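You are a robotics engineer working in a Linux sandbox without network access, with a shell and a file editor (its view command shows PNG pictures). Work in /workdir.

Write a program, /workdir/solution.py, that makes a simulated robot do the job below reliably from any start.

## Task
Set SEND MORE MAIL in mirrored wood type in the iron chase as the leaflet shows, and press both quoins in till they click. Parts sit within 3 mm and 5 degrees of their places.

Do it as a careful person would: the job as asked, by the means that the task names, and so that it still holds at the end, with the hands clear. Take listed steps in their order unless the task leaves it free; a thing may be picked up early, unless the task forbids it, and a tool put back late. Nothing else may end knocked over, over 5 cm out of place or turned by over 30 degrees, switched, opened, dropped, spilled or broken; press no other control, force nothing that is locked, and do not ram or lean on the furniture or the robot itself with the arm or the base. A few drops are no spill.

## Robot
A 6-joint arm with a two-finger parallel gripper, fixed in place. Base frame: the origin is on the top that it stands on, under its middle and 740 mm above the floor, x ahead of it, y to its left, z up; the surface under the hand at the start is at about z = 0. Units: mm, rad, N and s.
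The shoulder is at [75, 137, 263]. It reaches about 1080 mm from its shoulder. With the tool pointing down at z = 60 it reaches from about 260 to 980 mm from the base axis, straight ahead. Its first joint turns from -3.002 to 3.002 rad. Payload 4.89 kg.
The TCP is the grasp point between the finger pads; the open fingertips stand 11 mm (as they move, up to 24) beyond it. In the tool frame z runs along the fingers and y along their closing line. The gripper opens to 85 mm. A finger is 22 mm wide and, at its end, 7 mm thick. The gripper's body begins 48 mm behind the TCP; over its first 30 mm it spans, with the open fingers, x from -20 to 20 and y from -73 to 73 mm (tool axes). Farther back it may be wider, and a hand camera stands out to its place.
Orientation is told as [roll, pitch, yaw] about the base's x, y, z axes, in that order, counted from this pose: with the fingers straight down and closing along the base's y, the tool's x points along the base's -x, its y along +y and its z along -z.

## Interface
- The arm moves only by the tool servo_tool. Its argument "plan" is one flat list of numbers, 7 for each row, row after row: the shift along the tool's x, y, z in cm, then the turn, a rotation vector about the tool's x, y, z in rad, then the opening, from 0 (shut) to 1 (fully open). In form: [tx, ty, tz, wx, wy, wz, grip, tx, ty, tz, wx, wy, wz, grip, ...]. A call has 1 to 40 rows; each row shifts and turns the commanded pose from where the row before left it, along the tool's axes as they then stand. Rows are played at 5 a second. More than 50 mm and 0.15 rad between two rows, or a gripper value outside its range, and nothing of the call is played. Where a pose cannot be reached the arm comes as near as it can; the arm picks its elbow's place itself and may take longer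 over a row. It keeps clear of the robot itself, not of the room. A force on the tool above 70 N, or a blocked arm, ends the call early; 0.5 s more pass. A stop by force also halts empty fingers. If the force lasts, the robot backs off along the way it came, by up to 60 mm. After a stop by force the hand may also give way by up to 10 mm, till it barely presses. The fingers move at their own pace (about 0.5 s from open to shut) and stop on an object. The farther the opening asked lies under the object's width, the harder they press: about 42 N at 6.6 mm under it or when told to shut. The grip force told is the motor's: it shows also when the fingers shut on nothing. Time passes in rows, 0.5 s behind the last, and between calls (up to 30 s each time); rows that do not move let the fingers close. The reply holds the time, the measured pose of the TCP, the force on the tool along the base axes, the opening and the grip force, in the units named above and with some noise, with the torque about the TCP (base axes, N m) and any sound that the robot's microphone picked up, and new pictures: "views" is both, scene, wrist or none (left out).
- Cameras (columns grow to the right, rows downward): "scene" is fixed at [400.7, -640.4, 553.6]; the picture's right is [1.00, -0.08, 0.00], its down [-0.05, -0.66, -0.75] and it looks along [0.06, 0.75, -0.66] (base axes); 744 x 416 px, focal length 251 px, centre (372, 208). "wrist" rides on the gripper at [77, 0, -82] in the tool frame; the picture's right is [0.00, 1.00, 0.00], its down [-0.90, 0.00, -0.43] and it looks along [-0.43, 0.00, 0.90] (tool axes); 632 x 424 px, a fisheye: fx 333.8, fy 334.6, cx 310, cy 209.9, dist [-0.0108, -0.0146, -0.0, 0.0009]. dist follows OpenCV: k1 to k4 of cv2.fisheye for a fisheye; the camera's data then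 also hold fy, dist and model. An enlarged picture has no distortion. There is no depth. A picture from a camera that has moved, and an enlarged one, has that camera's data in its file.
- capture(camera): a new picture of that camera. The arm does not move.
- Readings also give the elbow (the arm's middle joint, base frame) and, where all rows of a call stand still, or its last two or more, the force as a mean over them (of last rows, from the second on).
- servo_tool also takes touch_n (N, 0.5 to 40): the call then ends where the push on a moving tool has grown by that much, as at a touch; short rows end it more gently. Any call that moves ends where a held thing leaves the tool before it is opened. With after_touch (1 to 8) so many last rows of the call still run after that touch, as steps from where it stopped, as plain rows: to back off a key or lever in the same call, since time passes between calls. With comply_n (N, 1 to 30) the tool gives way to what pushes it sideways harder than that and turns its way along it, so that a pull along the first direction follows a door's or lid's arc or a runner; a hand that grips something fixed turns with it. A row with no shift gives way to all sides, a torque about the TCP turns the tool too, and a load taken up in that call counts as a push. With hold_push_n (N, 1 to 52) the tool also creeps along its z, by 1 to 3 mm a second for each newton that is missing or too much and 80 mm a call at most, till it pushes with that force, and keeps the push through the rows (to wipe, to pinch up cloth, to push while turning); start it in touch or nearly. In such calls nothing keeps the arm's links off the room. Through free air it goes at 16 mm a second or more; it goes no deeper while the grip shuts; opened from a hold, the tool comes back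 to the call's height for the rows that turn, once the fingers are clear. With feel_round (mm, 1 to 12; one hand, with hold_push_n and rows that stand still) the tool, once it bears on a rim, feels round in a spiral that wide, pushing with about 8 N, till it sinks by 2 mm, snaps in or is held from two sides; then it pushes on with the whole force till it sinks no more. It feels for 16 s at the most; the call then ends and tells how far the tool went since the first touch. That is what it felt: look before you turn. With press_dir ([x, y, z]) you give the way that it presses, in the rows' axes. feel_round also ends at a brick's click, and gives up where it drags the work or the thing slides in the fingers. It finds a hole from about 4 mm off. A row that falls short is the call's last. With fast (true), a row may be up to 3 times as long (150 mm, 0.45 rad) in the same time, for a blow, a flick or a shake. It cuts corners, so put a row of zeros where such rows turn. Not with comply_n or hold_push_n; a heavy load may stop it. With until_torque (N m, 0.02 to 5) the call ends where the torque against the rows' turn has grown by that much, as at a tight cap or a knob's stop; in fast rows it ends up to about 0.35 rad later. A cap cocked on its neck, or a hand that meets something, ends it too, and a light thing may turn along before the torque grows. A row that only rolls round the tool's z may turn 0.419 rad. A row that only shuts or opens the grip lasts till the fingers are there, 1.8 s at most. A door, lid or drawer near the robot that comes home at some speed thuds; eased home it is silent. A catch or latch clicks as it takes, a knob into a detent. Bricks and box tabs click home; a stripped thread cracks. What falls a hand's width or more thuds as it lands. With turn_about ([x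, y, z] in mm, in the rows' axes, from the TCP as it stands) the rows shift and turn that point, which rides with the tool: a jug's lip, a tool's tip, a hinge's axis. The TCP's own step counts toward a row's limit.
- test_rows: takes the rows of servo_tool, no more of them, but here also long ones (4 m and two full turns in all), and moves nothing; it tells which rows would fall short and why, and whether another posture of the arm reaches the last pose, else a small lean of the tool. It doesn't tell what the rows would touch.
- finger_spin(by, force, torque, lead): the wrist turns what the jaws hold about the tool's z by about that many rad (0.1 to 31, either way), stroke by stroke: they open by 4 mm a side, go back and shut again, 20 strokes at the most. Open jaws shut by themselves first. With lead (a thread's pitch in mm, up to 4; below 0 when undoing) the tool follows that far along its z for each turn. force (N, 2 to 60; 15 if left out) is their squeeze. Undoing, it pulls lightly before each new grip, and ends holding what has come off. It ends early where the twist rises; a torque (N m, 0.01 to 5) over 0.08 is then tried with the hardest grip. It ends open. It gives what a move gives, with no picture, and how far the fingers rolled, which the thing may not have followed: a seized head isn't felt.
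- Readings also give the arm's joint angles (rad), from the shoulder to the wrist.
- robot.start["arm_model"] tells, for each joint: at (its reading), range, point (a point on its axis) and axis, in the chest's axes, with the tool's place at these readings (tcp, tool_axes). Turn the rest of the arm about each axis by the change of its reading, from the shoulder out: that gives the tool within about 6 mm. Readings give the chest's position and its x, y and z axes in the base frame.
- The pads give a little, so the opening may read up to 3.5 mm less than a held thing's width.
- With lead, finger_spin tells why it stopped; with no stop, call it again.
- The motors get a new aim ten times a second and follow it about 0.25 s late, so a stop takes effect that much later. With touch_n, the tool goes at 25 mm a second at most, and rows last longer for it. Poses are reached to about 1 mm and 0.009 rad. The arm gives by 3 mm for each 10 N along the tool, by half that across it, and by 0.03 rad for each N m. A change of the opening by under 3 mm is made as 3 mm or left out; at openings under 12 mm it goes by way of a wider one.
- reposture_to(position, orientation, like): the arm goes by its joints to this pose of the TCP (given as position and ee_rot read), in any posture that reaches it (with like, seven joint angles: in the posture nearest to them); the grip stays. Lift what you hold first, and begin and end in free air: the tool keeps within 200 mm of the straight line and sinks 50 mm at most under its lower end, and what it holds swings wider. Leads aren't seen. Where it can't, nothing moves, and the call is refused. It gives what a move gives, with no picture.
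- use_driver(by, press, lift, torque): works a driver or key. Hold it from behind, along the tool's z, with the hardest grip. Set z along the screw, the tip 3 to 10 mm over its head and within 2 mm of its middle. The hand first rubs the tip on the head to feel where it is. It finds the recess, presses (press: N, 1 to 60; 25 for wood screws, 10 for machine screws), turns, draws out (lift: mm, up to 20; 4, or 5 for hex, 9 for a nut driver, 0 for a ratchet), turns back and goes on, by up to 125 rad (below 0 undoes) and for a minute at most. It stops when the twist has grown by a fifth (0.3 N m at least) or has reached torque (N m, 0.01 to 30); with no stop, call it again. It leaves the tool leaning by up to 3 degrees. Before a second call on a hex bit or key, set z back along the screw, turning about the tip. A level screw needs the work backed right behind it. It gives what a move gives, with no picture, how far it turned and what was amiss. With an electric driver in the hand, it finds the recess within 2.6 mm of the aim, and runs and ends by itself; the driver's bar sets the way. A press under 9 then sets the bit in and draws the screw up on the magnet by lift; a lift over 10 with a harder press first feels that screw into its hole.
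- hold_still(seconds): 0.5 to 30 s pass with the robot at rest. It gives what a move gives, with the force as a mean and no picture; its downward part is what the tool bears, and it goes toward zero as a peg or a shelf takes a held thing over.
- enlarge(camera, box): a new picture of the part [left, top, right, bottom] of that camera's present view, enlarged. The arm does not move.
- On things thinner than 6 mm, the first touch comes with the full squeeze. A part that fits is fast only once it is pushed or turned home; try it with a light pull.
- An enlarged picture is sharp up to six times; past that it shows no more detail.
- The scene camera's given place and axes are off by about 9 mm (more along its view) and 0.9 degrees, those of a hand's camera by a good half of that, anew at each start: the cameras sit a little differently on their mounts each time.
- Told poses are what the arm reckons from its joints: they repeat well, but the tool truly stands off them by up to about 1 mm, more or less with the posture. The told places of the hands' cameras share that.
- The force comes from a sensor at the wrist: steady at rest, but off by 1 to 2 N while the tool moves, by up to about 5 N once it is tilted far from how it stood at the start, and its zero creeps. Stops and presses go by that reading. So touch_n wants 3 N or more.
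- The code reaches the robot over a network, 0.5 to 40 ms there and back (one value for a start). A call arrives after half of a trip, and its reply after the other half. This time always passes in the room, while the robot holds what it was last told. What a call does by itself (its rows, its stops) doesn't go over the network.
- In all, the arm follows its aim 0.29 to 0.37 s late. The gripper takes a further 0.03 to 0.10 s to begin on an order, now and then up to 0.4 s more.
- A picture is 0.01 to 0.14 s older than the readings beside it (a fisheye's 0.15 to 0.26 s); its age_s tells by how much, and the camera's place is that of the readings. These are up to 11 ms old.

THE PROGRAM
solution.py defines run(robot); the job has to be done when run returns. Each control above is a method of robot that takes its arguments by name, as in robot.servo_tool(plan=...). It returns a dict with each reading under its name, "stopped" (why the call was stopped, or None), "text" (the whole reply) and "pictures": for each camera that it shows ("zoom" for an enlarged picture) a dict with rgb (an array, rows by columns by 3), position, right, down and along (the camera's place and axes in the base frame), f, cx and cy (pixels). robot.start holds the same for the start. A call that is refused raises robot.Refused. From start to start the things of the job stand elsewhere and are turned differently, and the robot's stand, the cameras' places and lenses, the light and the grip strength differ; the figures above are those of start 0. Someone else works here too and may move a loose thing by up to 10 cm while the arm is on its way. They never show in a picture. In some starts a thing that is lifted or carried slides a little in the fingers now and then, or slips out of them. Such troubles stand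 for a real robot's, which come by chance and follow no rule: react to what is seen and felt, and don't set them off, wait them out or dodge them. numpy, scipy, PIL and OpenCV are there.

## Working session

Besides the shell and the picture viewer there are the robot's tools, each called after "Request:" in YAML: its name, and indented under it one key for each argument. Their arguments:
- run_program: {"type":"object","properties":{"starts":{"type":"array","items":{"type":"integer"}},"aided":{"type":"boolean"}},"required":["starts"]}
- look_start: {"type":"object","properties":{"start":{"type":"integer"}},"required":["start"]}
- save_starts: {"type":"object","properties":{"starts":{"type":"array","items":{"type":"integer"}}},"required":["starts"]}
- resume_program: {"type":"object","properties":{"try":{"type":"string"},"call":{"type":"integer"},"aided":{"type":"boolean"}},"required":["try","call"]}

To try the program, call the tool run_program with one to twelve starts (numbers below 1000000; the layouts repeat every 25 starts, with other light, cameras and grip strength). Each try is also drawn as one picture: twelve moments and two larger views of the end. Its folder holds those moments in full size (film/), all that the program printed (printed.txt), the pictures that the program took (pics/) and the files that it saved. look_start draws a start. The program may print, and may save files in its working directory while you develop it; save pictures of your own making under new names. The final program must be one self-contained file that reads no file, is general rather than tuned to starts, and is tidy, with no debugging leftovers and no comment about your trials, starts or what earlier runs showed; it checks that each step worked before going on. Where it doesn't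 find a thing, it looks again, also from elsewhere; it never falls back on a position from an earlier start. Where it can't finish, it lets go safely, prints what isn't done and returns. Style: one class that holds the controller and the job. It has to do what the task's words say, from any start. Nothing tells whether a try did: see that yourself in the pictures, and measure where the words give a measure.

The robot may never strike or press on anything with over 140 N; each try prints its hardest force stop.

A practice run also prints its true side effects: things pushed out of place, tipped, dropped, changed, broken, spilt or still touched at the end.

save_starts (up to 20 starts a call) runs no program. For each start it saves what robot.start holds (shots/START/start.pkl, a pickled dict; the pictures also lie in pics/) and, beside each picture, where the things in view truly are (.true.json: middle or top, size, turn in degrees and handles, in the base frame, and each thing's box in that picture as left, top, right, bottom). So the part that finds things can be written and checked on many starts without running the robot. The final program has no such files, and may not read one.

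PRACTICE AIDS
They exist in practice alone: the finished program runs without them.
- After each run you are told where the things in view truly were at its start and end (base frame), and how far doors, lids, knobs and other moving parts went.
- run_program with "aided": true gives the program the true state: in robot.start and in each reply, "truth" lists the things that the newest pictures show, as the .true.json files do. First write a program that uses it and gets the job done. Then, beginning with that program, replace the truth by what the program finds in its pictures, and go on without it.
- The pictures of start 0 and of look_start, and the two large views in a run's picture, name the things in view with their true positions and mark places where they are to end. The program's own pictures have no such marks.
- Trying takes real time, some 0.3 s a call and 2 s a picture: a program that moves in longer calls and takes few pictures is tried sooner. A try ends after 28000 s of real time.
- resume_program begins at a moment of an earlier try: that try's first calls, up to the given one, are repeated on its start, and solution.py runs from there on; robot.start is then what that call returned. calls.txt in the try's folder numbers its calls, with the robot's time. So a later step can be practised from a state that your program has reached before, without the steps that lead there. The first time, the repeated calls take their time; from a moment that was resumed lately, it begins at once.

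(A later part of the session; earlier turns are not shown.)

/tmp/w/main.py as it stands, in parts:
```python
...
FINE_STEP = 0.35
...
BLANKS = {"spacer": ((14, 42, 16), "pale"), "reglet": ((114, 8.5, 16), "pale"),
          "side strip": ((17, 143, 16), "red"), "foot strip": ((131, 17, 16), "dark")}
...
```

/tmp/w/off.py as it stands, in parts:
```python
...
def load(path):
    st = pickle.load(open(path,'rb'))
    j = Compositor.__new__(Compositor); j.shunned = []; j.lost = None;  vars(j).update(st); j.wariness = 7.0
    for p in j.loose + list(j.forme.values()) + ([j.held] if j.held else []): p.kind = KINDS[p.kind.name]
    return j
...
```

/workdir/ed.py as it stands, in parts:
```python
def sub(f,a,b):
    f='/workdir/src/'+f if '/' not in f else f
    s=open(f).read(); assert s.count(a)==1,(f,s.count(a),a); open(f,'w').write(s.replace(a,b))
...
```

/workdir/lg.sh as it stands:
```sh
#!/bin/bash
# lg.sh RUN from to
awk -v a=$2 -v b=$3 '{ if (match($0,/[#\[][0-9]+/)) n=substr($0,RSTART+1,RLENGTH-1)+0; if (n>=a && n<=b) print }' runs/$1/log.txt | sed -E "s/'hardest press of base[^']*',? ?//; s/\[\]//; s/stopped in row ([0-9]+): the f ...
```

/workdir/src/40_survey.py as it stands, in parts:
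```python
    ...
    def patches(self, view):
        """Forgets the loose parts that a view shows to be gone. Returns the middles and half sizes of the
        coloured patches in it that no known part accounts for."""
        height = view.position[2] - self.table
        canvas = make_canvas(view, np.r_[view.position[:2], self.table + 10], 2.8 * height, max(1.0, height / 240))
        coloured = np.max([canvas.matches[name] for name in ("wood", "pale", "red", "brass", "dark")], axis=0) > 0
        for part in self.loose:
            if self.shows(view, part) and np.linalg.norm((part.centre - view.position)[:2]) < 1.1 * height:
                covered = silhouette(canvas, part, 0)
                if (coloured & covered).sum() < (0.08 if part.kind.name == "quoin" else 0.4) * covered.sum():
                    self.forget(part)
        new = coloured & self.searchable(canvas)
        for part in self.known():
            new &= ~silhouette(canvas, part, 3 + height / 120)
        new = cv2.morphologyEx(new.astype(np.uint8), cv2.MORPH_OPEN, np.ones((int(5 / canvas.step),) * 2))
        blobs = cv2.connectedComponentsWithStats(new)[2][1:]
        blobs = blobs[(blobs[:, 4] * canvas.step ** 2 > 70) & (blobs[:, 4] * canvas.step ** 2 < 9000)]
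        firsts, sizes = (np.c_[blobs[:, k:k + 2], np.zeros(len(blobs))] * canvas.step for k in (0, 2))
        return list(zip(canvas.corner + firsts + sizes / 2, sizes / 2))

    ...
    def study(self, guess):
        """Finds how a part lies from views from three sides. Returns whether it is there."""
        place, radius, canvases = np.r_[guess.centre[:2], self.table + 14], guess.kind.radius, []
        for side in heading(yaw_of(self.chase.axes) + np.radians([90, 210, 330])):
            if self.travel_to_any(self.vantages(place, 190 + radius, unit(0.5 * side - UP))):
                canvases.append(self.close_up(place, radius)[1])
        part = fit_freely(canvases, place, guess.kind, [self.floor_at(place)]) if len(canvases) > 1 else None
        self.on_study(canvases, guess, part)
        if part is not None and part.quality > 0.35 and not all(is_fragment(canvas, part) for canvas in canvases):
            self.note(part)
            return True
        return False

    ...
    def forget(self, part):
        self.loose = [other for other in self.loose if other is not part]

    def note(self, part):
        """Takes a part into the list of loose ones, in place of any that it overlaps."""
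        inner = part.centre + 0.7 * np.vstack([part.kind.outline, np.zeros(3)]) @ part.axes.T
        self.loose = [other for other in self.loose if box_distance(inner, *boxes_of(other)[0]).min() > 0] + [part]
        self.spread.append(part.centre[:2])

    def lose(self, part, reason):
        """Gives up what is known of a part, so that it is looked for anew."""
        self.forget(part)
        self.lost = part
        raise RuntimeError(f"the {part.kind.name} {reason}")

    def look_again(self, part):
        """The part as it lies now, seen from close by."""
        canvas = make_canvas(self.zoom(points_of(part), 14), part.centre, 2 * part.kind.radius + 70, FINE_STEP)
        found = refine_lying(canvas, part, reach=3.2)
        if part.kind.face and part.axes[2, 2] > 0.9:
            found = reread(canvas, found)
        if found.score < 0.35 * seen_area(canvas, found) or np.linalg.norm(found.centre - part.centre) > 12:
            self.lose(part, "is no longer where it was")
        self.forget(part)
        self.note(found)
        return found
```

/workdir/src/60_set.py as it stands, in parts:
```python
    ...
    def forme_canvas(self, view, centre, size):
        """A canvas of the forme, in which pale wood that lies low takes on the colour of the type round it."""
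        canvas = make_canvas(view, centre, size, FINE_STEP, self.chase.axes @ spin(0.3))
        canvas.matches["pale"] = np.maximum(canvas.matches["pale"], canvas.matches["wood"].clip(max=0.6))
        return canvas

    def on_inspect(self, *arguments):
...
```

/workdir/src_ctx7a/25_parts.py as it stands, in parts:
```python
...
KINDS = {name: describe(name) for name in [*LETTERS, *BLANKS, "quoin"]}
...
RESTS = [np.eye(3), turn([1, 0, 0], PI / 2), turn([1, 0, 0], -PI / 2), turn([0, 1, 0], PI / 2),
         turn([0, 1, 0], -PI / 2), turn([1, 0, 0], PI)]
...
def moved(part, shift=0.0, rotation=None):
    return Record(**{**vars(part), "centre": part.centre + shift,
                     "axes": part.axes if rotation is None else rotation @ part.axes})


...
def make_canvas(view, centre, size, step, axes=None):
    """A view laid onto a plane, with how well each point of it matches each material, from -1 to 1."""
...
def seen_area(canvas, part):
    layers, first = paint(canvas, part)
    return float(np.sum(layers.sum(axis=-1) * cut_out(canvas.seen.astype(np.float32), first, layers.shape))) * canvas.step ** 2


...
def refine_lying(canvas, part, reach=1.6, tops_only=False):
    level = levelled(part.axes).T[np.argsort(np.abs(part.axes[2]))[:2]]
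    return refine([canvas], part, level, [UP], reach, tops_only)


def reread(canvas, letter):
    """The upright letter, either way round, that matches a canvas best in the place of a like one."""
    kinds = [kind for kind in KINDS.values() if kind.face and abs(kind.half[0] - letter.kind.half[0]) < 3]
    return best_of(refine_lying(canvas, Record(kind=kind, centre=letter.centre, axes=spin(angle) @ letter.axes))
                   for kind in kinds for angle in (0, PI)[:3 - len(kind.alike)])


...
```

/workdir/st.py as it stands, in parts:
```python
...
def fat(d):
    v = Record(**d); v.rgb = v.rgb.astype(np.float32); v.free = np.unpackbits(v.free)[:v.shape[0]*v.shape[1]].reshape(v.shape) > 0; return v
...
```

Request:
run_program:
  starts: [6,9]
  aided: true

```text
start 6: the program ran to its end; ended at 858 s after 568 calls; force stops 0; side effects: none; picture: runs/038_start6/film.png
truly, at the start (base frame, mm): side furniture strip middle [759.0, 325.0, 8.0], turned -166.0 degrees; letter s block middle [833.0, -245.0, 12.0], turned 30.0 degrees; letter e block middle [404.0, -181.0, 12.0], turned -81.0 degrees; letter n block middle [509.0, -300.0, 12.0], turned 77.0 degrees; letter d block middle [514.0, -392.0, 12.0], turned 12.0 degrees; thin reglet strip middle [856.0, 177.0, 4.0], turned 80.0 degrees; letter m block middle [316.0, -334.0, 12.0], turned 59.0 degrees; letter o block middle [389.0, -373.0, 12.0], turned 56.0 degrees; letter r block middle [613.0, -211.0, 12.0], turned 126.0 degrees; letter e block middle [668.0, -293.0, 12.0], turned 98.0 degrees; thin reglet strip middle [962.0, -100.0, 4.0], turned -59.0 degrees; letter m block middle [554.0, -182.0, 12.0], turned -85.0 degrees; letter a block middle [436.0, -257.0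, 12.0], turned 94.0 degrees; letter i block middle [605.0, -346.0, 12.0], turned 62.0 degrees; letter l block middle [707.0, -407.0, 12.0], turned 62.0 degrees; blank spacer middle [905.0, 328.0, 8.0], turned -61.0 degrees
truly, at the end (base frame, mm): side furniture strip middle [759.0, 325.0, 8.0], turned -166.0 degrees; letter s block middle [678.0, 4.0, 18.0], turned 45.0 degrees; letter e block middle [660.0, -14.0, 18.0], turned 45.0 degrees; letter n block middle [640.0, -33.0, 18.0], turned 45.0 degrees; letter d block middle [618.0, -56.0, 18.0], turned 45.0 degrees; thin reglet strip middle [665.0, -44.0, 14.0], turned -135.0 degrees; letter m block middle [711.0, -34.0, 18.0], turned 45.0 degrees; letter o block middle [689.0, -57.0, 18.0], turned 45.0 degrees; letter r block middle [669.0, -76.0, 18.0], turned 45.0 degrees; letter e block middle [651.0, -94.0, 18.0], turned 45.0 degrees; thin reglet strip middle [851.0, 55.0, 57.0], turned 0.0 degrees; letter m block middle [554.0, -182.0, 12.0], turned -85.0 degrees; letter a block middle [436.0, -257.0, 12.0], turned 94.0 degrees; letter i block middle [605.0, -346.0, 12.0], turned 62.0 degrees; letter l block middle [707.0, -407.0, 12.0], turned 62.0 degrees; blank spacer middle [905.0, 328.0, 8.0], turned -61.0 degrees
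377 the reglet is no longer where it was
404 the reglet is no longer where it was
425 the reglet is no longer where it was
451 the reglet is no longer where it was
475 the reglet is no longer where it was
499 the reglet is no longer where it was
522 the reglet is no longer where it was
546 the reglet is no longer where it was
548 the reglet is no longer where it was
568 the reglet is no longer where it was
ABORT 'too many troubles'
16 checked; off: side>S 283.5,169.3,149 | thin>quoi 146.5,-125.8,-104 tilt90 | m>side -109.9,6.0,-130 | a>side -246.4,36.4,49 | i>quoi -213.5,-47.5,17 | l>quoi -184.4,-162.8,17 | blan>S 388.9,68.3,-106
leans 0 drags 2

start 9: the program ran to its end; ended at 1503 s after 877 calls; force stops 0; side effects: none; picture: runs/038_start9/film.png
truly, at the start (base frame, mm): side furniture strip middle [536.0, -560.0, 8.0], turned -4.0 degrees; letter s block middle [242.0, -642.0, 12.0], turned -72.0 degrees; letter e block middle [390.0, -702.0, 12.0], turned 98.0 degrees; letter n block middle [248.0, -787.0, 12.0], turned -98.0 degrees; letter d block middle [305.0, -565.0, 12.0], turned -169.0 degrees; thin reglet strip middle [708.0, -370.0, 4.0], turned 74.0 degrees; letter m block middle [421.0, -770.0, 12.0], turned 109.0 degrees; letter o block middle [212.0, -538.0, 12.0], turned 107.0 degrees; letter r block middle [315.0, -680.0, 12.0], turned 101.0 degrees; letter e block middle [15.0, -420.0, 12.0], turned -141.0 degrees; thin reglet strip middle [777.0, -543.0, 4.0], turned 93.0 degrees; letter m block middle [125.0, -314.0, 12.0], turned -113.0 degrees; letter a block middle [88.0, -596.0, 12.0], turned 169.0 degrees; letter i block middle [100.0, -402.0, 12.0], turned -133.0 degrees; letter l block middle [170.0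, -620.0, 12.0], turned 105.0 degrees; blank spacer middle [764.0, -663.0, 8.0], turned -9.0 degrees
truly, at the end (base frame, mm): side furniture strip middle [373.0, -527.0, 14.0], turned 0.0 degrees; letter s block middle [483.0, -476.0, 18.0], turned 0.0 degrees; letter e block middle [394.0, -527.0, 18.0], turned 0.0 degrees; letter n block middle [429.0, -476.0, 18.0], turned 0.0 degrees; letter d block middle [398.0, -476.0, 18.0], turned 0.0 degrees; thin reglet strip middle [439.0, -502.0, 14.0], turned 0.0 degrees; letter m block middle [478.0, -577.0, 18.0], turned 0.0 degrees; letter o block middle [447.0, -527.0, 18.0], turned -180.0 degrees; letter r block middle [419.0, -527.0, 18.0], turned 0.0 degrees; letter e block middle [457.0, -476.0, 18.0], turned 0.0 degrees; thin reglet strip middle [439.0, -552.0, 14.0], turned -180.0 degrees; letter m block middle [479.0, -527.0, 18.0], turned 0.0 degrees; letter a block middle [446.0, -577.0, 18.0], turned 0.0 degrees; letter i block middle [424.0, -577.0, 18.0], turned -180.0 degrees; letter l block middle [407.0, -577.0, 18.0], turned 0.0 degrees; blank spacer middle [389.0, -577.0, 14.0], turned 0.0 degrees
570 the side strip is no longer where it was
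597 the side strip is no longer where it was
623 the side strip is no longer where it was
648 the side strip is no longer where it was
671 the side strip is no longer where it was
The forme is set, and both quoins have clicked home.
16 checked; off: thin>regl -0.7,-1.7,-0
leans 0 drags 3
```

```bash
cd /workdir; cat /tmp/a.txt; ./lg.sh 038_start6 360 428 190 | grep -v "^ #.*enlarge" | head -70
```

```text
   True quoin [ 379. -196.    0.] 1097 ['shift-spac', 'shift-side', 'slide0:260', 'lookTrue', 'slide1:140', 'lookTrue', 'drag110', 'shift-quoi', 'shift-quoi']
   False spacer [ 296. -371.    0.] 1169 ['shift-side', 'slide0:200', 'lookTrue', 'slide1:100', 'lookTrue', '!the spacer can be neither gripped nor sl', 'refind', '!the spacer can be neither gripped nor sl', 'refind', '!the spacer can be neither gripped nor sl']
   False quoin [ 494. -138.    0.] 1149 ['shift-spac', 'shift-side', 'slide0:300', 'lookTrue', 'slide1:220', 'lookTrue', 'slide1:20', 'lookTrue', '!the quoin can be neither gripped nor sli', 'refind', '!the quoin can be neither gripped nor sli', 'refind', '!the quoin can be neither gripped nor sli']
032_start6 bad 2 drags 9 slides 5 of 14 101 s
   False reglet [454. -13.   0.] 1114 ['slide0:280', 'lookTrue', 'slide1:280', 'lookTrue', 'drag22', 'drag12', 'slide0:20', 'lookTrue', 'drag22', 'drag22', 'drag22', 'drag40', '!the reglet could not be set', 'drag12']
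031_start0 bad 1 drags 7 slides 2 of 14 312 s
031_start4 bad 0 drags 2 slides 0 of 14 44 s
032_start7 bad 0 drags 3 slides 0 of 14 36 s
   True quoin [ 379. -196.    0.] 1097 ['shift-foot', 'shift-regl', 'slide0:340', 'lookTrue', 'slide1:180', 'lookTrue', 'drag12', 'drag160', 'shift-quoi']
   False spacer [ 296. -371.    0.] 1168 ['shift-foot', 'shift-regl', 'slide0:280', 'lookTrue', 'slide1:120', 'lookTrue', '!the spacer can be neither gripped nor sl', 'refind', '!the spacer can be neither gripped nor sl', 'refind', 'slide0:20', 'lookTrue', '!the spacer can be neither gripped nor sl']
   False quoin [ 494. -138.    0.] 1149 ['shift-foot', 'shift-regl', 'slide0:380', 'lookTrue', 'slide1:260', 'lookTrue', '!the quoin can be neither gripped nor sli', 'refind', '!the quoin can be neither gripped nor sli', 'refind', '!the quoin can be neither gripped nor sli']
   True quoin [512.  13.   0.] 1081 ['shift-foot', 'shift-regl', 'slide0:380', 'lookTrue', 'slide1:300', 'lookTrue', 'drag40', 'shift-quoi', 'shift-quoi']
034_start9 bad 2 drags 8 slides 6 of 14 131 s
 #360 t567 rows2 [-31.5 18.9 103.1] F [-0.1, 0.1, 0.3] op 0.0 31.6 
 #361 t570 rows10 [21.5 -50.7 193.3] F [-0.2, -0.2, 1.1] op 0.0 31.3 
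[362] check 0 S [-0.4 -0.6] 0.8
[362] check 1 E [-0.4 -0.1] 0.79
[362] check 2 N [-0.6 -0.6] 0.81
[362] check 3 D [-0.1 -0.4] 0.83
[362] check 4 reglet [-0. -0.6] 0.81
[362] check 5 M [-0.4 -0.8] 0.76
[362] check 6 O [-0.4 -0.8] 0.87
[362] check 7 R [-0.4 -0.8] 0.78
[362] check 8 E [-0. -0.4] 0.75
[362] FILL 9 reglet
[362] grip reglet at [180.4 -205.9 4.3] up [0. 1. 0.] yaw 75.7 q 0.87 (array([-7.3, 25.7, -29. , -134.8]), np.float64(-0.9075712110370513), np.float64(30.0), array([193.5, -34. , 57.6])) 0.4
 #363 t579 rows39 [189.4 -171.7 71.3] F [-1.0, 1.4, 1.1] op 30.0 0.2 
[364] note reglet at [180.5 -206.7 4.3] up [0. 1. 0.] yaw 75.6 q 1.00
 #365 t580 rows1 [185.2 -189.5 49.4] F [-1.3, 2.0, 1.6] op 30.0 0.0 
 #366 t582 rows6 T [181.1 -206.2 28.4] F [-1.3, 1.2, 1.0] op 30.0 0.0 
 #367 t583 rows1 [181.2 -206.2 28.6] F [-1.1, 1.3, 1.6] op 16.0 28.7 
 #368 t584 rows2 [181.2 -206.2 28.6] F [-1.6, 1.3, 1.8] op 16.0 28.5 
 #369 t585 rows3 [180.8 -205.9 64.2] F [-1.1, 2.1, 0.6] op 16.0 28.2 
 #370 t591 rows26 [193.6 -34. 93.7] F [0.7, -2.5, 0.7] op 16.0 28.4 
 #371 t593 rows6 T [193.3 -33.8 66.3] F [-0.3, -2.0, 1.6] op 16.0 28.5 
 #372 t595 rows6 T [193.6 -34.4 57.7] F [0.0, -2.3, 1.6] op 16.0 28.8 ['STOP6
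 #373 t596 rows1 [193. -33.8 57.6] F [-0.2, -2.0, 0.8] op 30.0 0.1 
 #374 t597 rows2 [193. -33.8 57.6] F [-0.6, -2.1, 0.7] op 30.0 0.0 
[374] note reglet at [210.7 -17.1 57. ] up [1. 0. -0.] yaw -31.5 q 0.00
 #375 t598 rows4 [162.7 -64.3 91.1] F [-0.1, -2.2, -0.1] op 30.0 0.0 
[375] grip reglet at [210.7 -17.1 57. ] up [1. 0. -0.] yaw -31.5 q 0.00 (array([-7.4, 37.7, 4.7, -6.1]), np.float64(0.9075712110342624), np.float64(22.5), array([198.7, -28.8, 25.5])) 0.3s
 #376 t606 rows34 [173.3 18.7 116.2] F [-0.6, -0.6, -0.4] op 22.8 0.0 
[377] TROUBLE the reglet is no longer where it was
 #378 t607 rows3 [173.3 18.7 116.2] F [-0.8, -0.3, -0.5] op 22.8 0.1 
 #379 t608 rows3 [169. 23.8 135.3] F [-1.5, 0.4, -0.2] op 22.8 0.1 
[379] FILL 9 reglet
 #380 t615 rows29 [255.4 3.8 342.3] F [-0.4, 0.3, 1.6] op 85.3 0.1 
 #381 capture
 #397 t624 rows17 [246. -34.9 168.3] F [-1.2, -0.5, 1.2] op 85.3 0.0 
 #399 t627 rows13 [282. 53.8 137.2] F [-0.7, 1.8, 1.9] op 85.3 0.0 
 #401 t633 rows25 [202.5 7.7 171.1] F [-0.5, -0.2, 0.7] op 85.3 0.1 
[402] STUDY reglet at [210.7 -17.7 57. ] up [-1. 0. 0.] yaw -45.0 q 0.94 -> reglet at [210.7 -18.2 57. ] up [-1. 0. 0.] yaw -42.9 q 0.85 False TRUE thin regl [210.7 -17.7 57.1] yaw -45 tilt 
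[402] note reglet at [210.7 -18.2 57. ] up [-1. 0. 0.] yaw -42.9 q 0.85
[402] grip reglet at [210.7 -18.2 57. ] up [-1. 0. 0.] yaw -42.9 q 0.85 (array([-7.9, 37.6, 6.1, -7.9]), np.float64(0.907571211037758), np.float64(22.5), array([202.2, -25.3, 25.5])) 0.3s
 #403 t638 rows14 [173.2 16.6 111.3] F [-1.6, 0.5, -0.7] op 22.4 0.1 
[404] TROUBLE the reglet is no longer where it was
 #405 t640 rows3 [173.3 16.6 111.5] F [-1.4, 0.3, -0.4] op 22.4 0.0 
 #406 t641 rows2 [168.1 20.9 130.7] F [-1.7, 0.0, -0.5] op 22.4 0.1 
[406] FILL 9 reglet
 #407 t647 rows29 [255.3 3.9 342.7] F [-0.7, 0.2, 1.2] op 85.3 0.1 
 #408 capture
 #418 t654 rows16 [246.2 -34.5 168. ] F [0.3, 0.1, 0.5] op 85.3 0.2 
 #420 t657 rows13 [283.5 53.6 137. ] F [-0.3, 0.8, 1.7] op 85.3 0.0 
 #422 t663 rows25 [202.4 8.7 170.8] F [-1.1, 0.3, -0.2] op 85.3 0.1 
[423] STUDY reglet at [210.9 -17.8 57. ] up [-1. 0. 0.] yaw -45.0 q 0.92 -> reglet at [210.5 -18.2 57. ] up [-1. 0. -0.] yaw -94.4 q 0.85 False TRUE thin regl [210.7 -17.7 57.1] yaw -45 tilt
[423] note reglet at [210.5 -18.2 57. ] up [-1. 0. -0.] yaw -94.4 q 0.85
[423] grip reglet at [210.5 -18.2 57. ] up [-1. 0. -0.] yaw -94.4 q 0.85 (array([-8.1, 37.5, 6.7, -8.6]), np.float64(0.9075712110378821), np.float64(22.5), array([202.2, -25.3, 25.5])) 0.4s
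 #424 t669 rows14 [172.6 16.1 110.8] F [-1.4, 1.1, 0.5] op 22.4 0.0 
[425] TROUBLE the reglet is no longer where it was
 #426 t670 rows3 [172.5 16.1 111. ] F [-1.4, 1.2, 0.5] op 22.4 0.1 
 #427 t671 rows2 [167.9 20.2 130.5] F [-1.8, -1.1, -0.5] op 22.4 0.0 
[427] FILL 9 reglet
 #428 t678 rows29 [254.7 4.8 343.4] F [-1.0, 1.5, 0.7] op 85.3 0.1 
```

```bash
cd /workdir && ./lg.sh 038_start9 562 700 190 | grep -v "^ #" | head -40; ls runs/038_start6/*lose* runs/038_start9/*lose*
```

```text
[568] check 0 S [-0. 0.3] 0.8
[568] check 1 E [0.3 0.5] 0.84
[568] check 2 N [0. 0.5] 0.84
[568] check 3 D [-0. 0.3] 0.84
[568] check 4 reglet [0.9 1.2] 0.83
[568] check 5 M [0.4 -0.5] 0.8
[568] check 6 O [0.4 0.3] 0.88
[568] check 7 R [0.1 0. ] 0.81
[568] check 8 E [0.6 -0. ] 0.76
[568] check 9 reglet [0.1 -1.6] 0.9
[568] check 10 M [0.5 -0.1] 0.77
[568] check 11 A [0.6 -0. ] 0.87
[568] check 12 I [-0. 0.1] 0.77
[568] check 13 L [0.7 0. ] 0.81
[568] check 14 spacer [-0.2 2.8] 0.97
[568] FILL 15 side strip
[568] grip side strip at [106.1 -14.3 8. ] up [0. 0. 1.] yaw 175.2 q 0.73 (array([-58.8, 0. , 0. , 36. ]), 0.0, np.float64(24.0), None) 0.0s
[570] TROUBLE the side strip is no longer where it was
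[571] FILL 15 side strip
[588] STUDY side strip at [106.7 -13.2 8.5] up [-1. 0. 0.] yaw 175.5 q 0.95 -> side strip at [106. -14.7 8.5] up [-1. -0. 0.] yaw 164.9 q 0.78 False TRUE side furn [105.7 -16. 8.7] yaw -4 ti
[588] note side strip at [106. -14.7 8.5] up [-1. -0. 0.] yaw 164.9 q 0.78
[588] grip side strip at [106. -14.7 8.5] up [-1. -0. 0.] yaw 164.9 q 0.78 (array([-65.7, -34.4, 17.3, 23.5]), np.float64(-0.907571211037056), np.float64(24.0), array([-186.9, -52.5, 68.5]))
[590] note side strip at [106.7 -15.5 8.5] up [-1. -0. 0.] yaw 165.2 q 0.98
[595] note side strip at [106.7 -15.5 8.5] up [-0. -0. -1.] yaw -4.3 q 0.98
[595] grip side strip at [106.7 -15.5 8.5] up [-0. -0. -1.] yaw -4.3 q 0.98 (array([-58.8, -0. , -0. , 35.4]), 0.0, np.float64(24.0), None) 0.0s
[597] TROUBLE the side strip is no longer where it was
[598] FILL 15 side strip
[614] STUDY side strip at [107.9 -12.3 8.5] up [-1. 0. 0.] yaw 175.2 q 0.95 -> side strip at [107.2 -13.7 8.5] up [-1. -0. -0.] yaw -4.8 q 0.78 False TRUE side furn [106.7 -15. 8.7] yaw -5 t
[614] note side strip at [107.2 -13.7 8.5] up [-1. -0. -0.] yaw -4.8 q 0.78
[614] grip side strip at [107.2 -13.7 8.5] up [-1. -0. -0.] yaw -4.8 q 0.78 (array([-65.6, -34.3, 17.4, 23.7]), np.float64(-0.9075712110370513), np.float64(24.0), array([-186.9, -52.5, 68.5]
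[616] note side strip at [107.6 -14.9 8.5] up [-1. -0. -0.] yaw -4.7 q 0.98
[621] note side strip at [107.6 -14.9 8.5] up [0. -0. -1.] yaw -4.7 q 0.98
[621] grip side strip at [107.6 -14.9 8.5] up [0. -0. -1.] yaw -4.7 q 0.98 (array([-58.7, 0. , 0. , 35.9]), 0.0, np.float64(31.0), None) 0.0s
[623] TROUBLE the side strip is no longer where it was
[624] FILL 15 side strip
[639] STUDY side strip at [107.7 -13. 8.5] up [-1. 0. 0.] yaw 175.2 q 0.95 -> side strip at [106.9 -13.6 8.5] up [-1. -0. -0.] yaw -5.1 q 0.81 False TRUE side furn [106.7 -15. 8.7] yaw -5 ti
[639] note side strip at [106.9 -13.6 8.5] up [-1. -0. -0.] yaw -5.1 q 0.81
[639] grip side strip at [106.9 -13.6 8.5] up [-1. -0. -0.] yaw -5.1 q 0.81 (array([-65.7, -34.3, 17.6, 23.9]), np.float64(-0.9075712110370513), np.float64(24.0), array([-186.9, -52.5, 68.5]
[641] note side strip at [107.4 -14. 8.5] up [-1. -0. -0.] yaw -4.5 q 0.98
[646] note side strip at [107.4 -14. 8.5] up [0. 0. -1.] yaw -4.5 q 0.98
runs/038_start6/d0377_lose.pkl
runs/038_start6/d0404_lose.pkl
runs/038_start6/d0425_lose.pkl
runs/038_start6/d0451_lose.pkl
runs/038_start6/d0475_lose.pkl
runs/038_start6/d0499_lose.pkl
runs/038_start6/d0522_lose.pkl
runs/038_start6/d0546_lose.pkl
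runs/038_start6/d0568_lose.pkl
runs/038_start9/d0570_lose.pkl
runs/038_start9/d0597_lose.pkl
runs/038_start9/d0623_lose.pkl
runs/038_start9/d0648_lose.pkl
runs/038_start9/d0671_lose.pkl
```

```bash
cd /workdir && cat st.py; python3 st.py runs/038_start6/d0377_lose.pkl runs/038_start6/d0404_lose.pkl runs/038_start9/d0570_lose.pkl runs/038_start9/d0597_lose.pkl; cat src/25_parts.py
```

```text
# st.py dumps... -> v/a.png : views of study dumps with the fitted part drawn, and the material map
from off import *
from mont import mont
PAL = dict(table=(90, 120, 90), grey=(160, 160, 160), wood=(40, 140, 230), dark=(40, 20, 60), pale=(170, 230, 250), red=(30, 30, 200), brass=(0, 255, 255))
def fat(d):
    v = Record(**d); v.rgb = v.rgb.astype(np.float32); v.free = np.unpackbits(v.free)[:v.shape[0]*v.shape[1]].reshape(v.shape) > 0; return v
def overlay(v, parts, col=(0,255,0)):
    im = v.rgb.astype(np.uint8)[:, :, ::-1].copy()
    for p in parts:
        for c, a, h in boxes_of(p):
            q = project(v, c + corners(h) @ a.T)
            for i in range(8):
                for b in (1, 2, 4):
                    if not i & b: cv2.line(im, tuple(np.rint(q[i]*8).astype(int).tolist()), tuple(np.rint(q[i|b]*8).astype(int).tolist()), col, 1, cv2.LINE_AA, 3)
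    return im
def matmap(v, place, size):
    c = make_canvas(v, place, size, FINE_STEP, v.axes); names = list(PAL)
    return np.array([PAL[n] for n in names], np.uint8)[np.argmax([c.matches[n] for n in names], 0)] * c.seen[..., None].astype(np.uint8)
if __name__ == '__main__':
    ims = []
    for f in sys.argv[1:]:
        d = pickle.load(open(f, 'rb')); vs = [fat(v) for v in d.get('views', [d.get('view')])]; p = d['part'] or d['guess']
        ims += [overlay(v, [p]) for v in vs] + [matmap(v, p.centre, 2 * p.kind.radius + 50) for v in vs]
    mont(ims, 'v/a.png', 6, 260)
def describe(name):
    """A kind of part: its blocks (middle, half size, material) about the middle of its body, and its face."""
    face, upper = [], None
    if name in LETTERS:
        width, outlines = LETTERS[name]
        body, material = (width, TYPE_LENGTH, TYPE_BODY), "wood"
        upper = (width - 3, TYPE_LENGTH - 3, TYPE_FACE), "ink"
        face = [np.array(outline.split(), float).reshape(-1, 2) / 2 for outline in outlines.split(",")]
    elif name in BLANKS:
        body, material = BLANKS[name]
    else:
        body, material, upper = QUOIN_BODY, "steel", (QUOIN_KEY, "brass")
    half = np.array(body) / 2
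    blocks = [(np.zeros(3), half, material)]
    if upper:
        blocks.append((UP * (half[2] + upper[0][2] / 2), np.array(upper[0]) / 2, upper[1]))
    alike = [np.eye(3)] + [spin(PI)] * (name not in LETTERS or name in "NOI")
    if name in BLANKS:
        alike += [turn([1, 0, 0], PI), turn([0, 1, 0], PI)]
    points = np.concatenate([middle + corners(size) for middle, size, _ in blocks])
    along = np.eye(3)[half.argmax()]
    rings = [corners(half * (1 - along)) + t * half * along for t in np.linspace(-0.8, 0.8, int(half.max() / 6))]
    outline = np.unique(np.concatenate([points] + rings), axis=0)
    return Record(name=name, half=half, blocks=blocks, face=face, alike=alike, corners=points, outline=outline,
                  radius=np.linalg.norm(points, axis=1).max())


KINDS = {name: describe(name) for name in [*LETTERS, *BLANKS, "quoin"]}

# The ways to lie on a level top: upright, on either long side, on either end, and face down.
RESTS = [np.eye(3), turn([1, 0, 0], PI / 2), turn([1, 0, 0], -PI / 2), turn([0, 1, 0], PI / 2),
         turn([0, 1, 0], -PI / 2), turn([1, 0, 0], PI)]


def lay_out():
    """The slots of the forme in the leaflet's order: the kind of part, and its middle in the chase's frame."""
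    slots, top = [], INNER[1]

    def add(name, x, y):
        slots.append(Record(number=len(slots), kind=KINDS[name], centre=np.array([x, y, BED + KINDS[name].half[2]])))

    for names in (LINES[0], ["reglet"], LINES[1], ["reglet"], LINES[2]):
        right = INNER[0]
        for name in names:
            add(name, right - KINDS[name].half[0], top - KINDS[name].half[1])
            right -= 2 * KINDS[name].half[0]
        top -= 2 * KINDS[names[0]].half[1]
    add("side strip", (right - INNER[0]) / 2, INNER[1] - KINDS["side strip"].half[1])
    add("foot strip", 0.0, top - KINDS["foot strip"].half[1])
    top -= 2 * KINDS["foot strip"].half[1]
    for sign in (1, -1):
        add("quoin", sign * INNER[0] / 2, (top - INNER[1]) / 2)
    return slots


SLOTS = lay_out()
LINE_ENDS = (3, 8, 14)


def flips_needed(kind, up, depth=3):
    """How many quarter turns in the hand bring a part upright, given its axis that points up."""
    if any((alike @ up)[2] > 0.9 for alike in kind.alike):
        return 0
    if depth == 0:
        return 9
    closings = [axis for axis, half in zip(np.eye(3), kind.half) if abs(axis @ up) < 0.5 and half < 30]
    return 1 + min(flips_needed(kind, sign * np.cross(axis, up), depth - 1) for axis in closings for sign in (1, -1))


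def usual_rests(kind):
    return {"reglet": RESTS[1:2], "quoin": RESTS[:2]}.get(kind.name, RESTS[:1])


def all_rests(kind):
    return [RESTS[k] for k in ((0, 1, 3) if kind.name in BLANKS else (0, 1, 3, 5) if kind.name == "quoin" else range(6))]


def resting(kind, axes, place, floor):
    """A part that lies above a place on a level floor."""
    return Record(kind=kind, axes=axes, centre=np.r_[place[:2], floor - (kind.corners @ axes[2]).min()])


def moved(part, shift=0.0, rotation=None):
    return Record(**{**vars(part), "centre": part.centre + shift,
                     "axes": part.axes if rotation is None else rotation @ part.axes})


def levelled(axes):
    """The nearest axes of which one stands upright."""
    up = axes[:, np.abs(axes[2]).argmax()]
    up = up * np.sign(up[2])
    return turn(unit(np.cross(up, UP)), np.arccos(min(up[2], 1.0))) @ axes


def in_hand(part, grip):
    """A part's pose in the frame of the tool that grips it."""
    return Record(kind=part.kind, centre=(part.centre - grip.position) @ grip.axes, axes=grip.axes.T @ grip.part_axes)


def setting_way(kind):
    """How a part is held to be set: the axis that the fingers close along, its width there, the place of
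    the fingertips in its frame, and how far short of its slot it is let down."""
    half = kind.half
    clear_of_neighbour = min(0.0, half[0] - PAD_HALF_WIDTH - 2)
    closing, tips, short = {"reglet": (1, (0, 0, 4), 20), "spacer": (1, (clear_of_neighbour, 0, 4), 18.5),
                            "side strip": (0, (0, -27, 10.5), 10), "foot strip": (1, (0, 0, 11), 12),
                            "quoin": (1, (0, 0, 17), 0)}.get(kind.name, (1, (clear_of_neighbour, 0, 11.5), 14))
    width = QUOIN_KEY[1] if kind.name == "quoin" else 2 * half[closing]
    return Record(closing=closing, width=width, tips=np.array(tips, float) - half[2] * UP, short=short)


def points_of(part):
    return part.centre + part.kind.corners @ part.axes.T


def outline_of(part):
    return part.centre + part.kind.outline @ part.axes.T


def is_askew(part):
    return getattr(part, "askew", False)


def boxes_of(part):
    return [(part.centre + part.axes @ middle, part.axes, half) for middle, half, _ in part.kind.blocks]


def tint_of(rgb):
    red, green, blue = np.moveaxis(np.log(rgb + 4), -1, 0)
    return np.stack([red - green, green - blue, green], axis=-1)


def table_tint(view, expected):
    """The tint that the table has in this view's light."""
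    tints = tint_of(cv2.blur(view.rgb, (5, 5))[::5, ::5][view.free[::5, ::5]])
    off = tints - expected
    near = (np.abs(off) < [0.08, 0.09, 1.0]).all(axis=1) & (off[:, 1] - off[:, 0] > -0.07)
    return np.median(tints[near], axis=0) if near.mean() > 0.1 else expected


def make_canvas(view, centre, size, step, axes=None):
    """A view laid onto a plane, with how well each point of it matches each material, from -1 to 1."""
    axes = np.eye(3) if axes is None else axes
    span = (np.arange(int(size / step)) - int(size / step) // 2) * step
    rgb, seen = rectify(view, centre + span[:, None] * axes[:, 0] + span[:, None, None] * axes[:, 1])
    tints = tint_of(cv2.GaussianBlur(rgb, (0, 0), 0.8)) - view.tint.astype(np.float32)
    distances = np.stack([np.min([(tints - np.float32(tint)) ** 2 @ np.float32([1, 0.6, 0.004]) for tint in samples], 0)
                          for samples in TINTS.values()]) ** 0.5
    nearest, second = np.partition(distances, 1, axis=0)[:2]
    margins = np.clip((np.where(distances == nearest, second, nearest) - distances) / 0.03, -1, 1)
    matches = dict(zip(TINTS, margins))
    matches["ink"] = np.where(np.maximum(matches["dark"], matches["grey"]) > 0, matches["dark"].clip(0.4), matches["dark"])
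    matches["ink"] = np.maximum(matches["ink"], matches["red"].clip(max=0.7))    # the wood reddens a face's walls
    warm = np.max([matches[name] for name in ("wood", "pale", "brass", "dark")], axis=0)
    matches["steel"] = np.maximum(matches["grey"], np.minimum(warm, 0.1))       # bright metal mirrors what is near
    matches["brass"] = np.maximum(matches["brass"], np.minimum(warm, 0.0))
    matches["wood"] = np.maximum(matches["wood"], np.minimum(matches["pale"], 0.0))
    return Record(eye=view.position, corner=centre + span[0] * (axes[:, 0] + axes[:, 1]), axes=axes, step=step,
                  seen=seen, matches={name: (match * seen).astype(np.float32) for name, match in matches.items()})


def on_canvas(canvas, points):
    """Where points appear on a canvas, as (column, row)."""
    eye, local = (canvas.eye - canvas.corner) @ canvas.axes, (points - canvas.corner) @ canvas.axes
    return (eye[:2] + (local[:, :2] - eye[:2]) * (eye[2] / (eye[2] - local[:, 2:]))) / canvas.step


def paint(canvas, part, tops_only=False):
    """How a part would look on a canvas: a layer for each of its blocks, and the place of their first pixel."""
    kind = part.kind
    outline = on_canvas(canvas, points_of(part))
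    first = np.floor(outline.min(axis=0)).astype(int) - 1
    layers = np.zeros((*np.ceil(outline.max(axis=0) - first + 2).astype(int).clip(1, 2000)[::-1], 2), np.uint8)
    eye = (canvas.eye - part.centre) @ part.axes

    def fixed(points):
        return np.rint((on_canvas(canvas, part.centre + points @ part.axes.T) - first) * 16).astype(np.int32)

    for k in sorted(range(len(kind.blocks)), reverse=bool(eye[2] < kind.half[2])):
        middle, half, material = kind.blocks[k]
        points, colour = middle + corners(half), 255.0 * np.eye(2)[k]
        top = points[(points - middle) @ part.axes[2] > 0]
        if k and kind.face and eye[2] > 0.3 * np.linalg.norm(eye):
            for rise, shade in ((-1, (128, 128)), (0, (128, 128)), (1, colour)):      # its walls may look like either
                loops = [fixed(np.c_[loop, np.full(len(loop), middle[2] + rise * half[2])]) for loop in kind.face]
                cv2.fillPoly(layers, loops, shade, cv2.LINE_AA, 4)
            continue
        if not tops_only:
            faint = 0.06 if material == "steel" else 1.0
            cv2.fillConvexPoly(layers, cv2.convexHull(fixed(points)), faint * colour, cv2.LINE_AA, 4)
        if tops_only or material == "steel":
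            cv2.fillConvexPoly(layers, cv2.convexHull(fixed(top)), colour, cv2.LINE_AA, 4)
    return layers.astype(np.float32) / 255, first


def cut_out(image, first, shape):
    """The piece of an image that begins at (column, row), with zeros where it overhangs."""
    shift = np.float32([[1, 0, -first[0]], [0, 1, -first[1]]])
    return cv2.warpAffine(image, shift, shape[1::-1], flags=cv2.INTER_NEAREST)


def silhouette(canvas, part, margin):
    """The places of a canvas that a part covers, with a margin round it."""
    mask = np.zeros(canvas.seen.shape, np.uint8)
    outline = on_canvas(canvas, points_of(part))
    hull = cv2.convexHull(np.rint(np.clip(outline, -5000, 5000)).astype(np.int32))
    cv2.fillConvexPoly(mask, hull, 1)
    cv2.polylines(mask, [hull], True, 1, 1 + int(2 * margin / canvas.step))
    return mask > 0


def erase(canvas, part):
    """Takes out of a canvas what a known part accounts for."""
    layers, first = paint(canvas, part)
    explained = np.zeros(canvas.seen.shape, bool)
    for k, (_, _, material) in enumerate(part.kind.blocks):
        layer = cv2.dilate(cut_out(np.ascontiguousarray(layers[..., k]), -first, canvas.seen.shape), np.ones((7, 7)))
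        explained |= (layer > 0.1) & (canvas.matches[material] > -0.2)
    for match in canvas.matches.values():
        match[explained] = -0.2


def agreement(canvas, part, tops_only=False):
    """The area on which a canvas bears a part out less that on which it does not, and the part's whole area."""
    layers, first = paint(canvas, part, tops_only)
    score = sum(float(np.sum(layers[..., k] * cut_out(canvas.matches[material], first, layers.shape)))
                for k, (_, _, material) in enumerate(part.kind.blocks))
    return score * canvas.step ** 2, float(layers.sum()) * canvas.step ** 2


def seen_area(canvas, part):
    layers, first = paint(canvas, part)
    return float(np.sum(layers.sum(axis=-1) * cut_out(canvas.seen.astype(np.float32), first, layers.shape))) * canvas.step ** 2


def is_fragment(canvas, part):
    """Whether what looks like a part is a piece of something bigger."""
    sides = [half * axis for axis, half in zip(part.axes.T, part.kind.half) if abs(axis[2]) < 0.7]
    shifted = [agreement(canvas, moved(part, share * side))[0] for side in sides for share in (-0.6, 0.6)]
    return max(shifted) > 0.88 * agreement(canvas, part)[0]


def rated(canvases, part, tops_only=False):
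    """A part with its score on some canvases, and the share of the best possible score that this is."""
    score, area = np.sum([agreement(canvas, part, tops_only) for canvas in canvases], axis=0)
    return Record(**{**vars(part), "score": score, "quality": score / max(area, 1.0)})


def is_there(part):
    """Whether a part that was rated in the forme is borne out."""
    return part.quality > (0.45 if part.kind.face else 0.2)


def best_of(parts):
    return max(filter(None, parts), key=lambda part: part.score, default=None)


def refine(canvases, part, shifts, pivots, reach=1.6, tops_only=False):
    """The best pose near a part's, shifting it along some directions and turning it about others."""
    part = rated(canvases, part, tops_only)
    for step in reach / 2.0 ** np.arange(int(np.log2(reach / 0.1)) + 1):
        changes = [(s * step * shift, None) for shift in shifts for s in (1, -1)]
        levers = [np.linalg.norm(np.cross(part.kind.corners, pivot @ part.axes), axis=1).max() for pivot in pivots]
        changes += [(0.0, turn(pivot, s * step / lever)) for pivot, lever in zip(pivots, levers) for s in (1, -1)]
        for _ in range(6):
            before = part
            for change in changes:
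                part = best_of([part, rated(canvases, moved(part, *change), tops_only)])
            if part is before:
                break
    return part


def refine_lying(canvas, part, reach=1.6, tops_only=False):
    level = levelled(part.axes).T[np.argsort(np.abs(part.axes[2]))[:2]]
    return refine([canvas], part, level, [UP], reach, tops_only)


def reread(canvas, letter):
    """The upright letter, either way round, that matches a canvas best in the place of a like one."""
    kinds = [kind for kind in KINDS.values() if kind.face and abs(kind.half[0] - letter.kind.half[0]) < 3]
    return best_of(refine_lying(canvas, Record(kind=kind, centre=letter.centre, axes=spin(angle) @ letter.axes))
                   for kind in kinds for angle in (0, PI)[:3 - len(kind.alike)])


def fit_freely(canvases, place, kind, floors):
    """The pose, level or not, that explains canvases seen from several sides best; or None."""
    guesses = [identify(canvas, place, 22.0, floor, [kind], lambda _: [rest])
               for canvas, floor, rest in product(canvases, (floors[0], floors[0] + 12), all_rests(kind))]
    guesses = sorted((rated(canvases, guess) for guess in guesses if guess), key=lambda guess: -guess.score)
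    distinct = []
    for guess in guesses:
        if all(np.trace(guess.axes.T @ other.axes) < 2.9 for other in distinct):
            distinct.append(guess)
    found = best_of(refine(canvases, guess, np.eye(3), guess.axes.T, 6.4) for guess in distinct[:8])
    if found is None:
        return None
    found = refine(canvases, found, found.axes.T, found.axes.T, 3.2)
    level = levelled(found.axes)
    lying = best_of(refine(canvases, resting(kind, level, found.centre, floor), np.eye(3)[:2], [UP]) for floor in floors)
    return lying if lying.quality > found.quality - 0.05 else Record(**vars(found), askew=True)


def identify(canvas, place, reach, floor, kinds, rests):
    """The part that best explains a level canvas within reach of a place, or None."""
    shrink = max(1, round(1.5 / canvas.step))
    coarse = Record(**{**vars(canvas), "step": canvas.step * shrink,
                       "corner": canvas.corner + (shrink - 1) / 2 * canvas.step * np.array([1, 1, 0])})
    matches = {name: cv2.resize(match, None, fx=1 / shrink, fy=1 / shrink, interpolation=cv2.INTER_AREA)
               for name, match in canvas.matches.items()}
    margin, found = int(reach / coarse.step) + 1, []
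    near = np.rint(on_canvas(coarse, place[None])[0]).astype(int) - margin - 6
    amounts = {name: cut_out(match.clip(0), near, (2 * margin + 12,) * 2).sum() * coarse.step ** 2
               for name, match in matches.items()}
    for kind in kinds:
        if amounts["brass" if kind.name == "quoin" else kind.blocks[0][2]] < 12:
            continue
        for rest in rests(kind):
            trials = []
            full_turn = not any(np.allclose(spin(PI) @ rest, rest @ alike) for alike in kind.alike)
            for yaw in np.arange(0, PI * (1 + full_turn), 4.0 / kind.radius):
                part = resting(kind, spin(yaw) @ rest, place, floor)
                layers, first = paint(coarse, part)
                scores = sum(cv2.matchTemplate(cut_out(matches[material], first - margin, tuple(np.add(layers.shape, 2 * margin))),
                                               np.ascontiguousarray(layers[..., k]), cv2.TM_CCORR)
                             for k, (_, _, material) in enumerate(kind.blocks))
                _, score, _, (column, row) = cv2.minMaxLoc(scores)
                nearer = 1 - (part.centre[2] - canvas.corner[2]) / (canvas.eye[2] - canvas.corner[2])
                trials.append((score, moved(part, np.r_[column - margin, row - margin, 0] * coarse.step * nearer)))
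            found.append(max(trials, key=lambda trial: trial[0]))
    finalists = [refine_lying(canvas, part) for _, part in sorted(found, key=lambda trial: -trial[0])[:4]]
    finalists += [refine_lying(canvas, moved(part, rotation=spin(PI))) for part in finalists[:2] if part.kind.face]
    return best_of(finalists)
```

View /workdir/v/a.png

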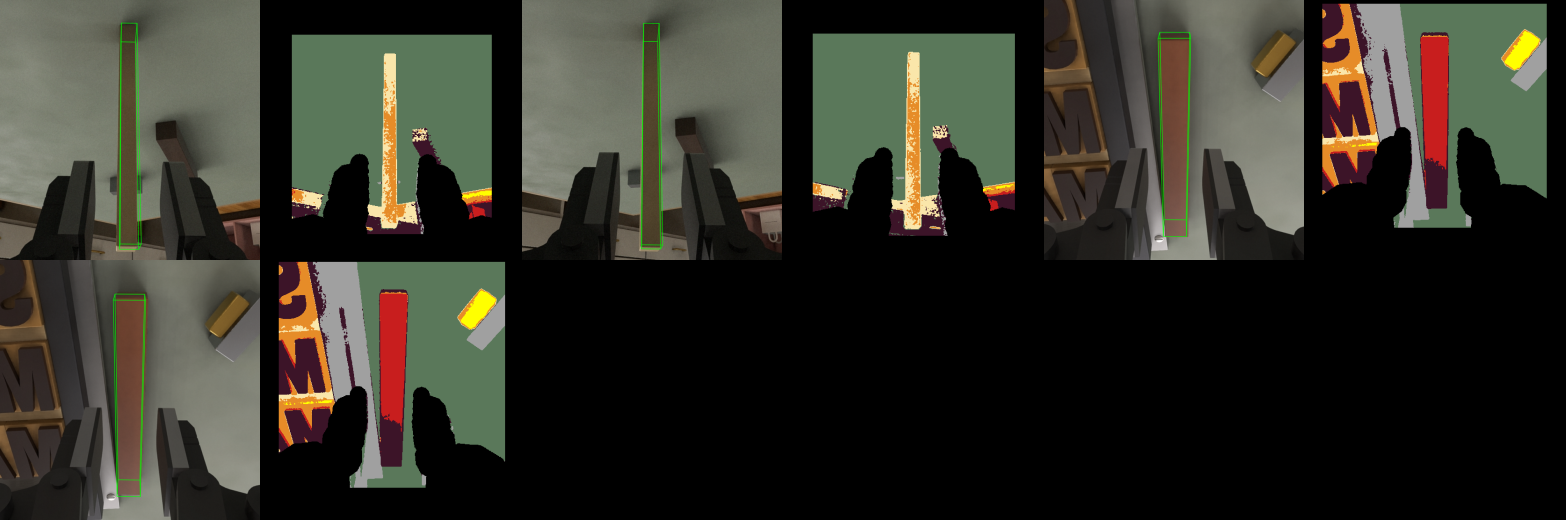

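```bash
cd /workdir && python3 - <<'E'
from ed import *
sub('25_parts.py', '''    matches["ink"] = np.where(''', '''    matches["coloured"] = np.clip((distances[:2].min(axis=0) - distances[2:].min(axis=0)) / 0.03, -1, 1)
    matches["ink"] = np.where(''')
sub('25_parts.py', '''    return [RESTS[k] for k in ((0, 1, 3) if kind.name in BLANKS else (0, 1, 3, 5) if kind.name == "quoin" else range(6))]
''', '''    """The ways to lie that look different."""
    numbers = {"side strip": (0, 1), "foot strip": (0, 3), "reglet": (0, 1, 3), "spacer": (0, 1, 3),
               "quoin": (0, 1, 3, 5)}
    return [RESTS[k] for k in numbers.get(kind.name, range(6))]
''')
sub('40_survey.py', '''        found = refine_lying(canvas, part, reach=3.2)
        if part.kind.face and part.axes[2, 2] > 0.9:
            found = reread(canvas, found)
        if found.score < 0.35 * seen_area(canvas, found) or np.linalg.norm(found.centre - part.centre) > 12:
            self.lose(part, "is no longer where it was")
        self.forget(part)
''', '''        if part.kind.name in BLANKS:                    # in the hand's shadow, one wood passes for another
            material = BLANKS[part.kind.name][1]
            canvas.matches[material] = np.maximum(canvas.matches[material], canvas.matches["coloured"].clip(max=0.45))
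        found = refine_lying(canvas, part, reach=3.2)
        if part.kind.face and part.axes[2, 2] > 0.9:
            found = reread(canvas, found)
        if found.score < 0.35 * seen_area(canvas, found) or np.linalg.norm(found.centre - part.centre) > 12:
            if not getattr(part, "studied", False):
                self.lose(part, "is no longer where it was")
            found = moved(part)
        found.studied = False
        self.forget(part)
''')
sub('40_survey.py', '''for canvas in canvases):
            self.note(part)
''', '''for canvas in canvases):
            part.studied = True
            self.note(part)
''')
sub('40_survey.py', '''        coloured = np.max([canvas.matches[name] for name in ("wood", "pale", "red", "brass", "dark")], axis=0) > 0
''', '''        coloured = canvas.matches["coloured"] > 0
''')
sub('60_set.py', '''clip(max=0.6))
        return canvas''', '''clip(max=0.6))
        canvas.matches["red"] = np.maximum(canvas.matches["red"], canvas.matches["dark"].clip(max=0.0))
        return canvas''')
sub('60_set.py', '''A canvas of the forme, in which pale wood that lies low takes on the colour of the type round it.''', '''A canvas of the forme, in which wood that lies low is shaded and tinged by the type round it.''')
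E
./build.sh tails/full.py; cat > t30.py <<'E'
from st import *
import glob
for f in sorted(glob.glob('runs/03[0-8]*/*lose.pkl')):
    d = pickle.load(open(f,'rb')); v = fat(d['view']); p = d['part']; p.kind = KINDS[p.kind.name]
    if p.kind.name not in BLANKS: continue
    c = make_canvas(v, p.centre, 2*p.kind.radius+70, FINE_STEP); a = refine_lying(c, p, 3.2); qa = a.score / max(1, seen_area(c, a))
    m = BLANKS[p.kind.name][1]; c.matches[m] = np.maximum(c.matches[m], c.matches['coloured'].clip(max=.45)); b = refine_lying(c, p, 3.2)
    print(f[5:-9], p.kind.name, round(qa,2), (a.centre-p.centre)[:2], '->', round(b.score / max(1, seen_area(c, b)),2), (b.centre-p.centre)[:2])
E
python3 t30.py | tail -32
```

```text
031_start0/d0538 reglet -0.25 [-1.1 -0. ] -> 0.55 [ 3.1 -4.2]
031_start1/d0337 reglet 0.9 [22. -2.] -> 0.9 [22. -2.]
031_start4/d0688 foot strip 0.0 [0. 0.] -> 0.0 [0. 0.]
031_start4/d0730 foot strip 0.98 [ 7.2 -0.4] -> 0.98 [ 7.2 -0.4]
031_start4/d0951 foot strip 1.0 [-0.4  1.6] -> 1.0 [-0.4  1.6]
031_start4/d1037 foot strip 0.99 [0.  1.6] -> 1.0 [-0.6  2. ]
031_start4/d1116 foot strip 0.99 [0.4 1. ] -> 0.99 [0.4 1. ]
031_start4/d1235 foot strip 0.91 [-0.   0.1] -> 0.86 [-16.2  13.3]
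038_start6/d0377 reglet -0.12 [25.4 -0.2] -> 0.52 [25.  -0.2]
038_start6/d0404 reglet -0.15 [7.7 0.3] -> 0.53 [7.7 0.3]
038_start6/d0425 reglet -0.07 [0.5 0.1] -> 0.53 [0.5 0.1]
038_start6/d0451 reglet -0.18 [2.7 0. ] -> 0.5 [2.7 0. ]
038_start6/d0475 reglet -0.02 [5.4 0.2] -> 0.55 [5.4 0.2]
038_start6/d0499 reglet -0.01 [2.  0.3] -> 0.55 [2.  0.3]
038_start6/d0522 reglet 0.06 [-2.  -0.1] -> 0.53 [-2.  -0.1]
038_start6/d0546 reglet -0.19 [1.3 0.1] -> 0.49 [1.3 0.1]
038_start6/d0568 reglet 0.05 [6.3 0.2] -> 0.55 [6.3 0.2]
038_start9/d0570 side strip 0.26 [0.6 2. ] -> 0.76 [ 0.3 -0.8]
038_start9/d0597 side strip 0.25 [1.2 7.8] -> 0.75 [1.  1.1]
038_start9/d0623 side strip 0.26 [0.1 3.2] -> 0.76 [0.1 1.4]
038_start9/d0648 side strip 0.26 [ 0.6 -0.4] -> 0.76 [1.1 0. ]
038_start9/d0671 side strip 0.29 [-0.  -0.1] -> 0.78 [0.5 0.6]
```

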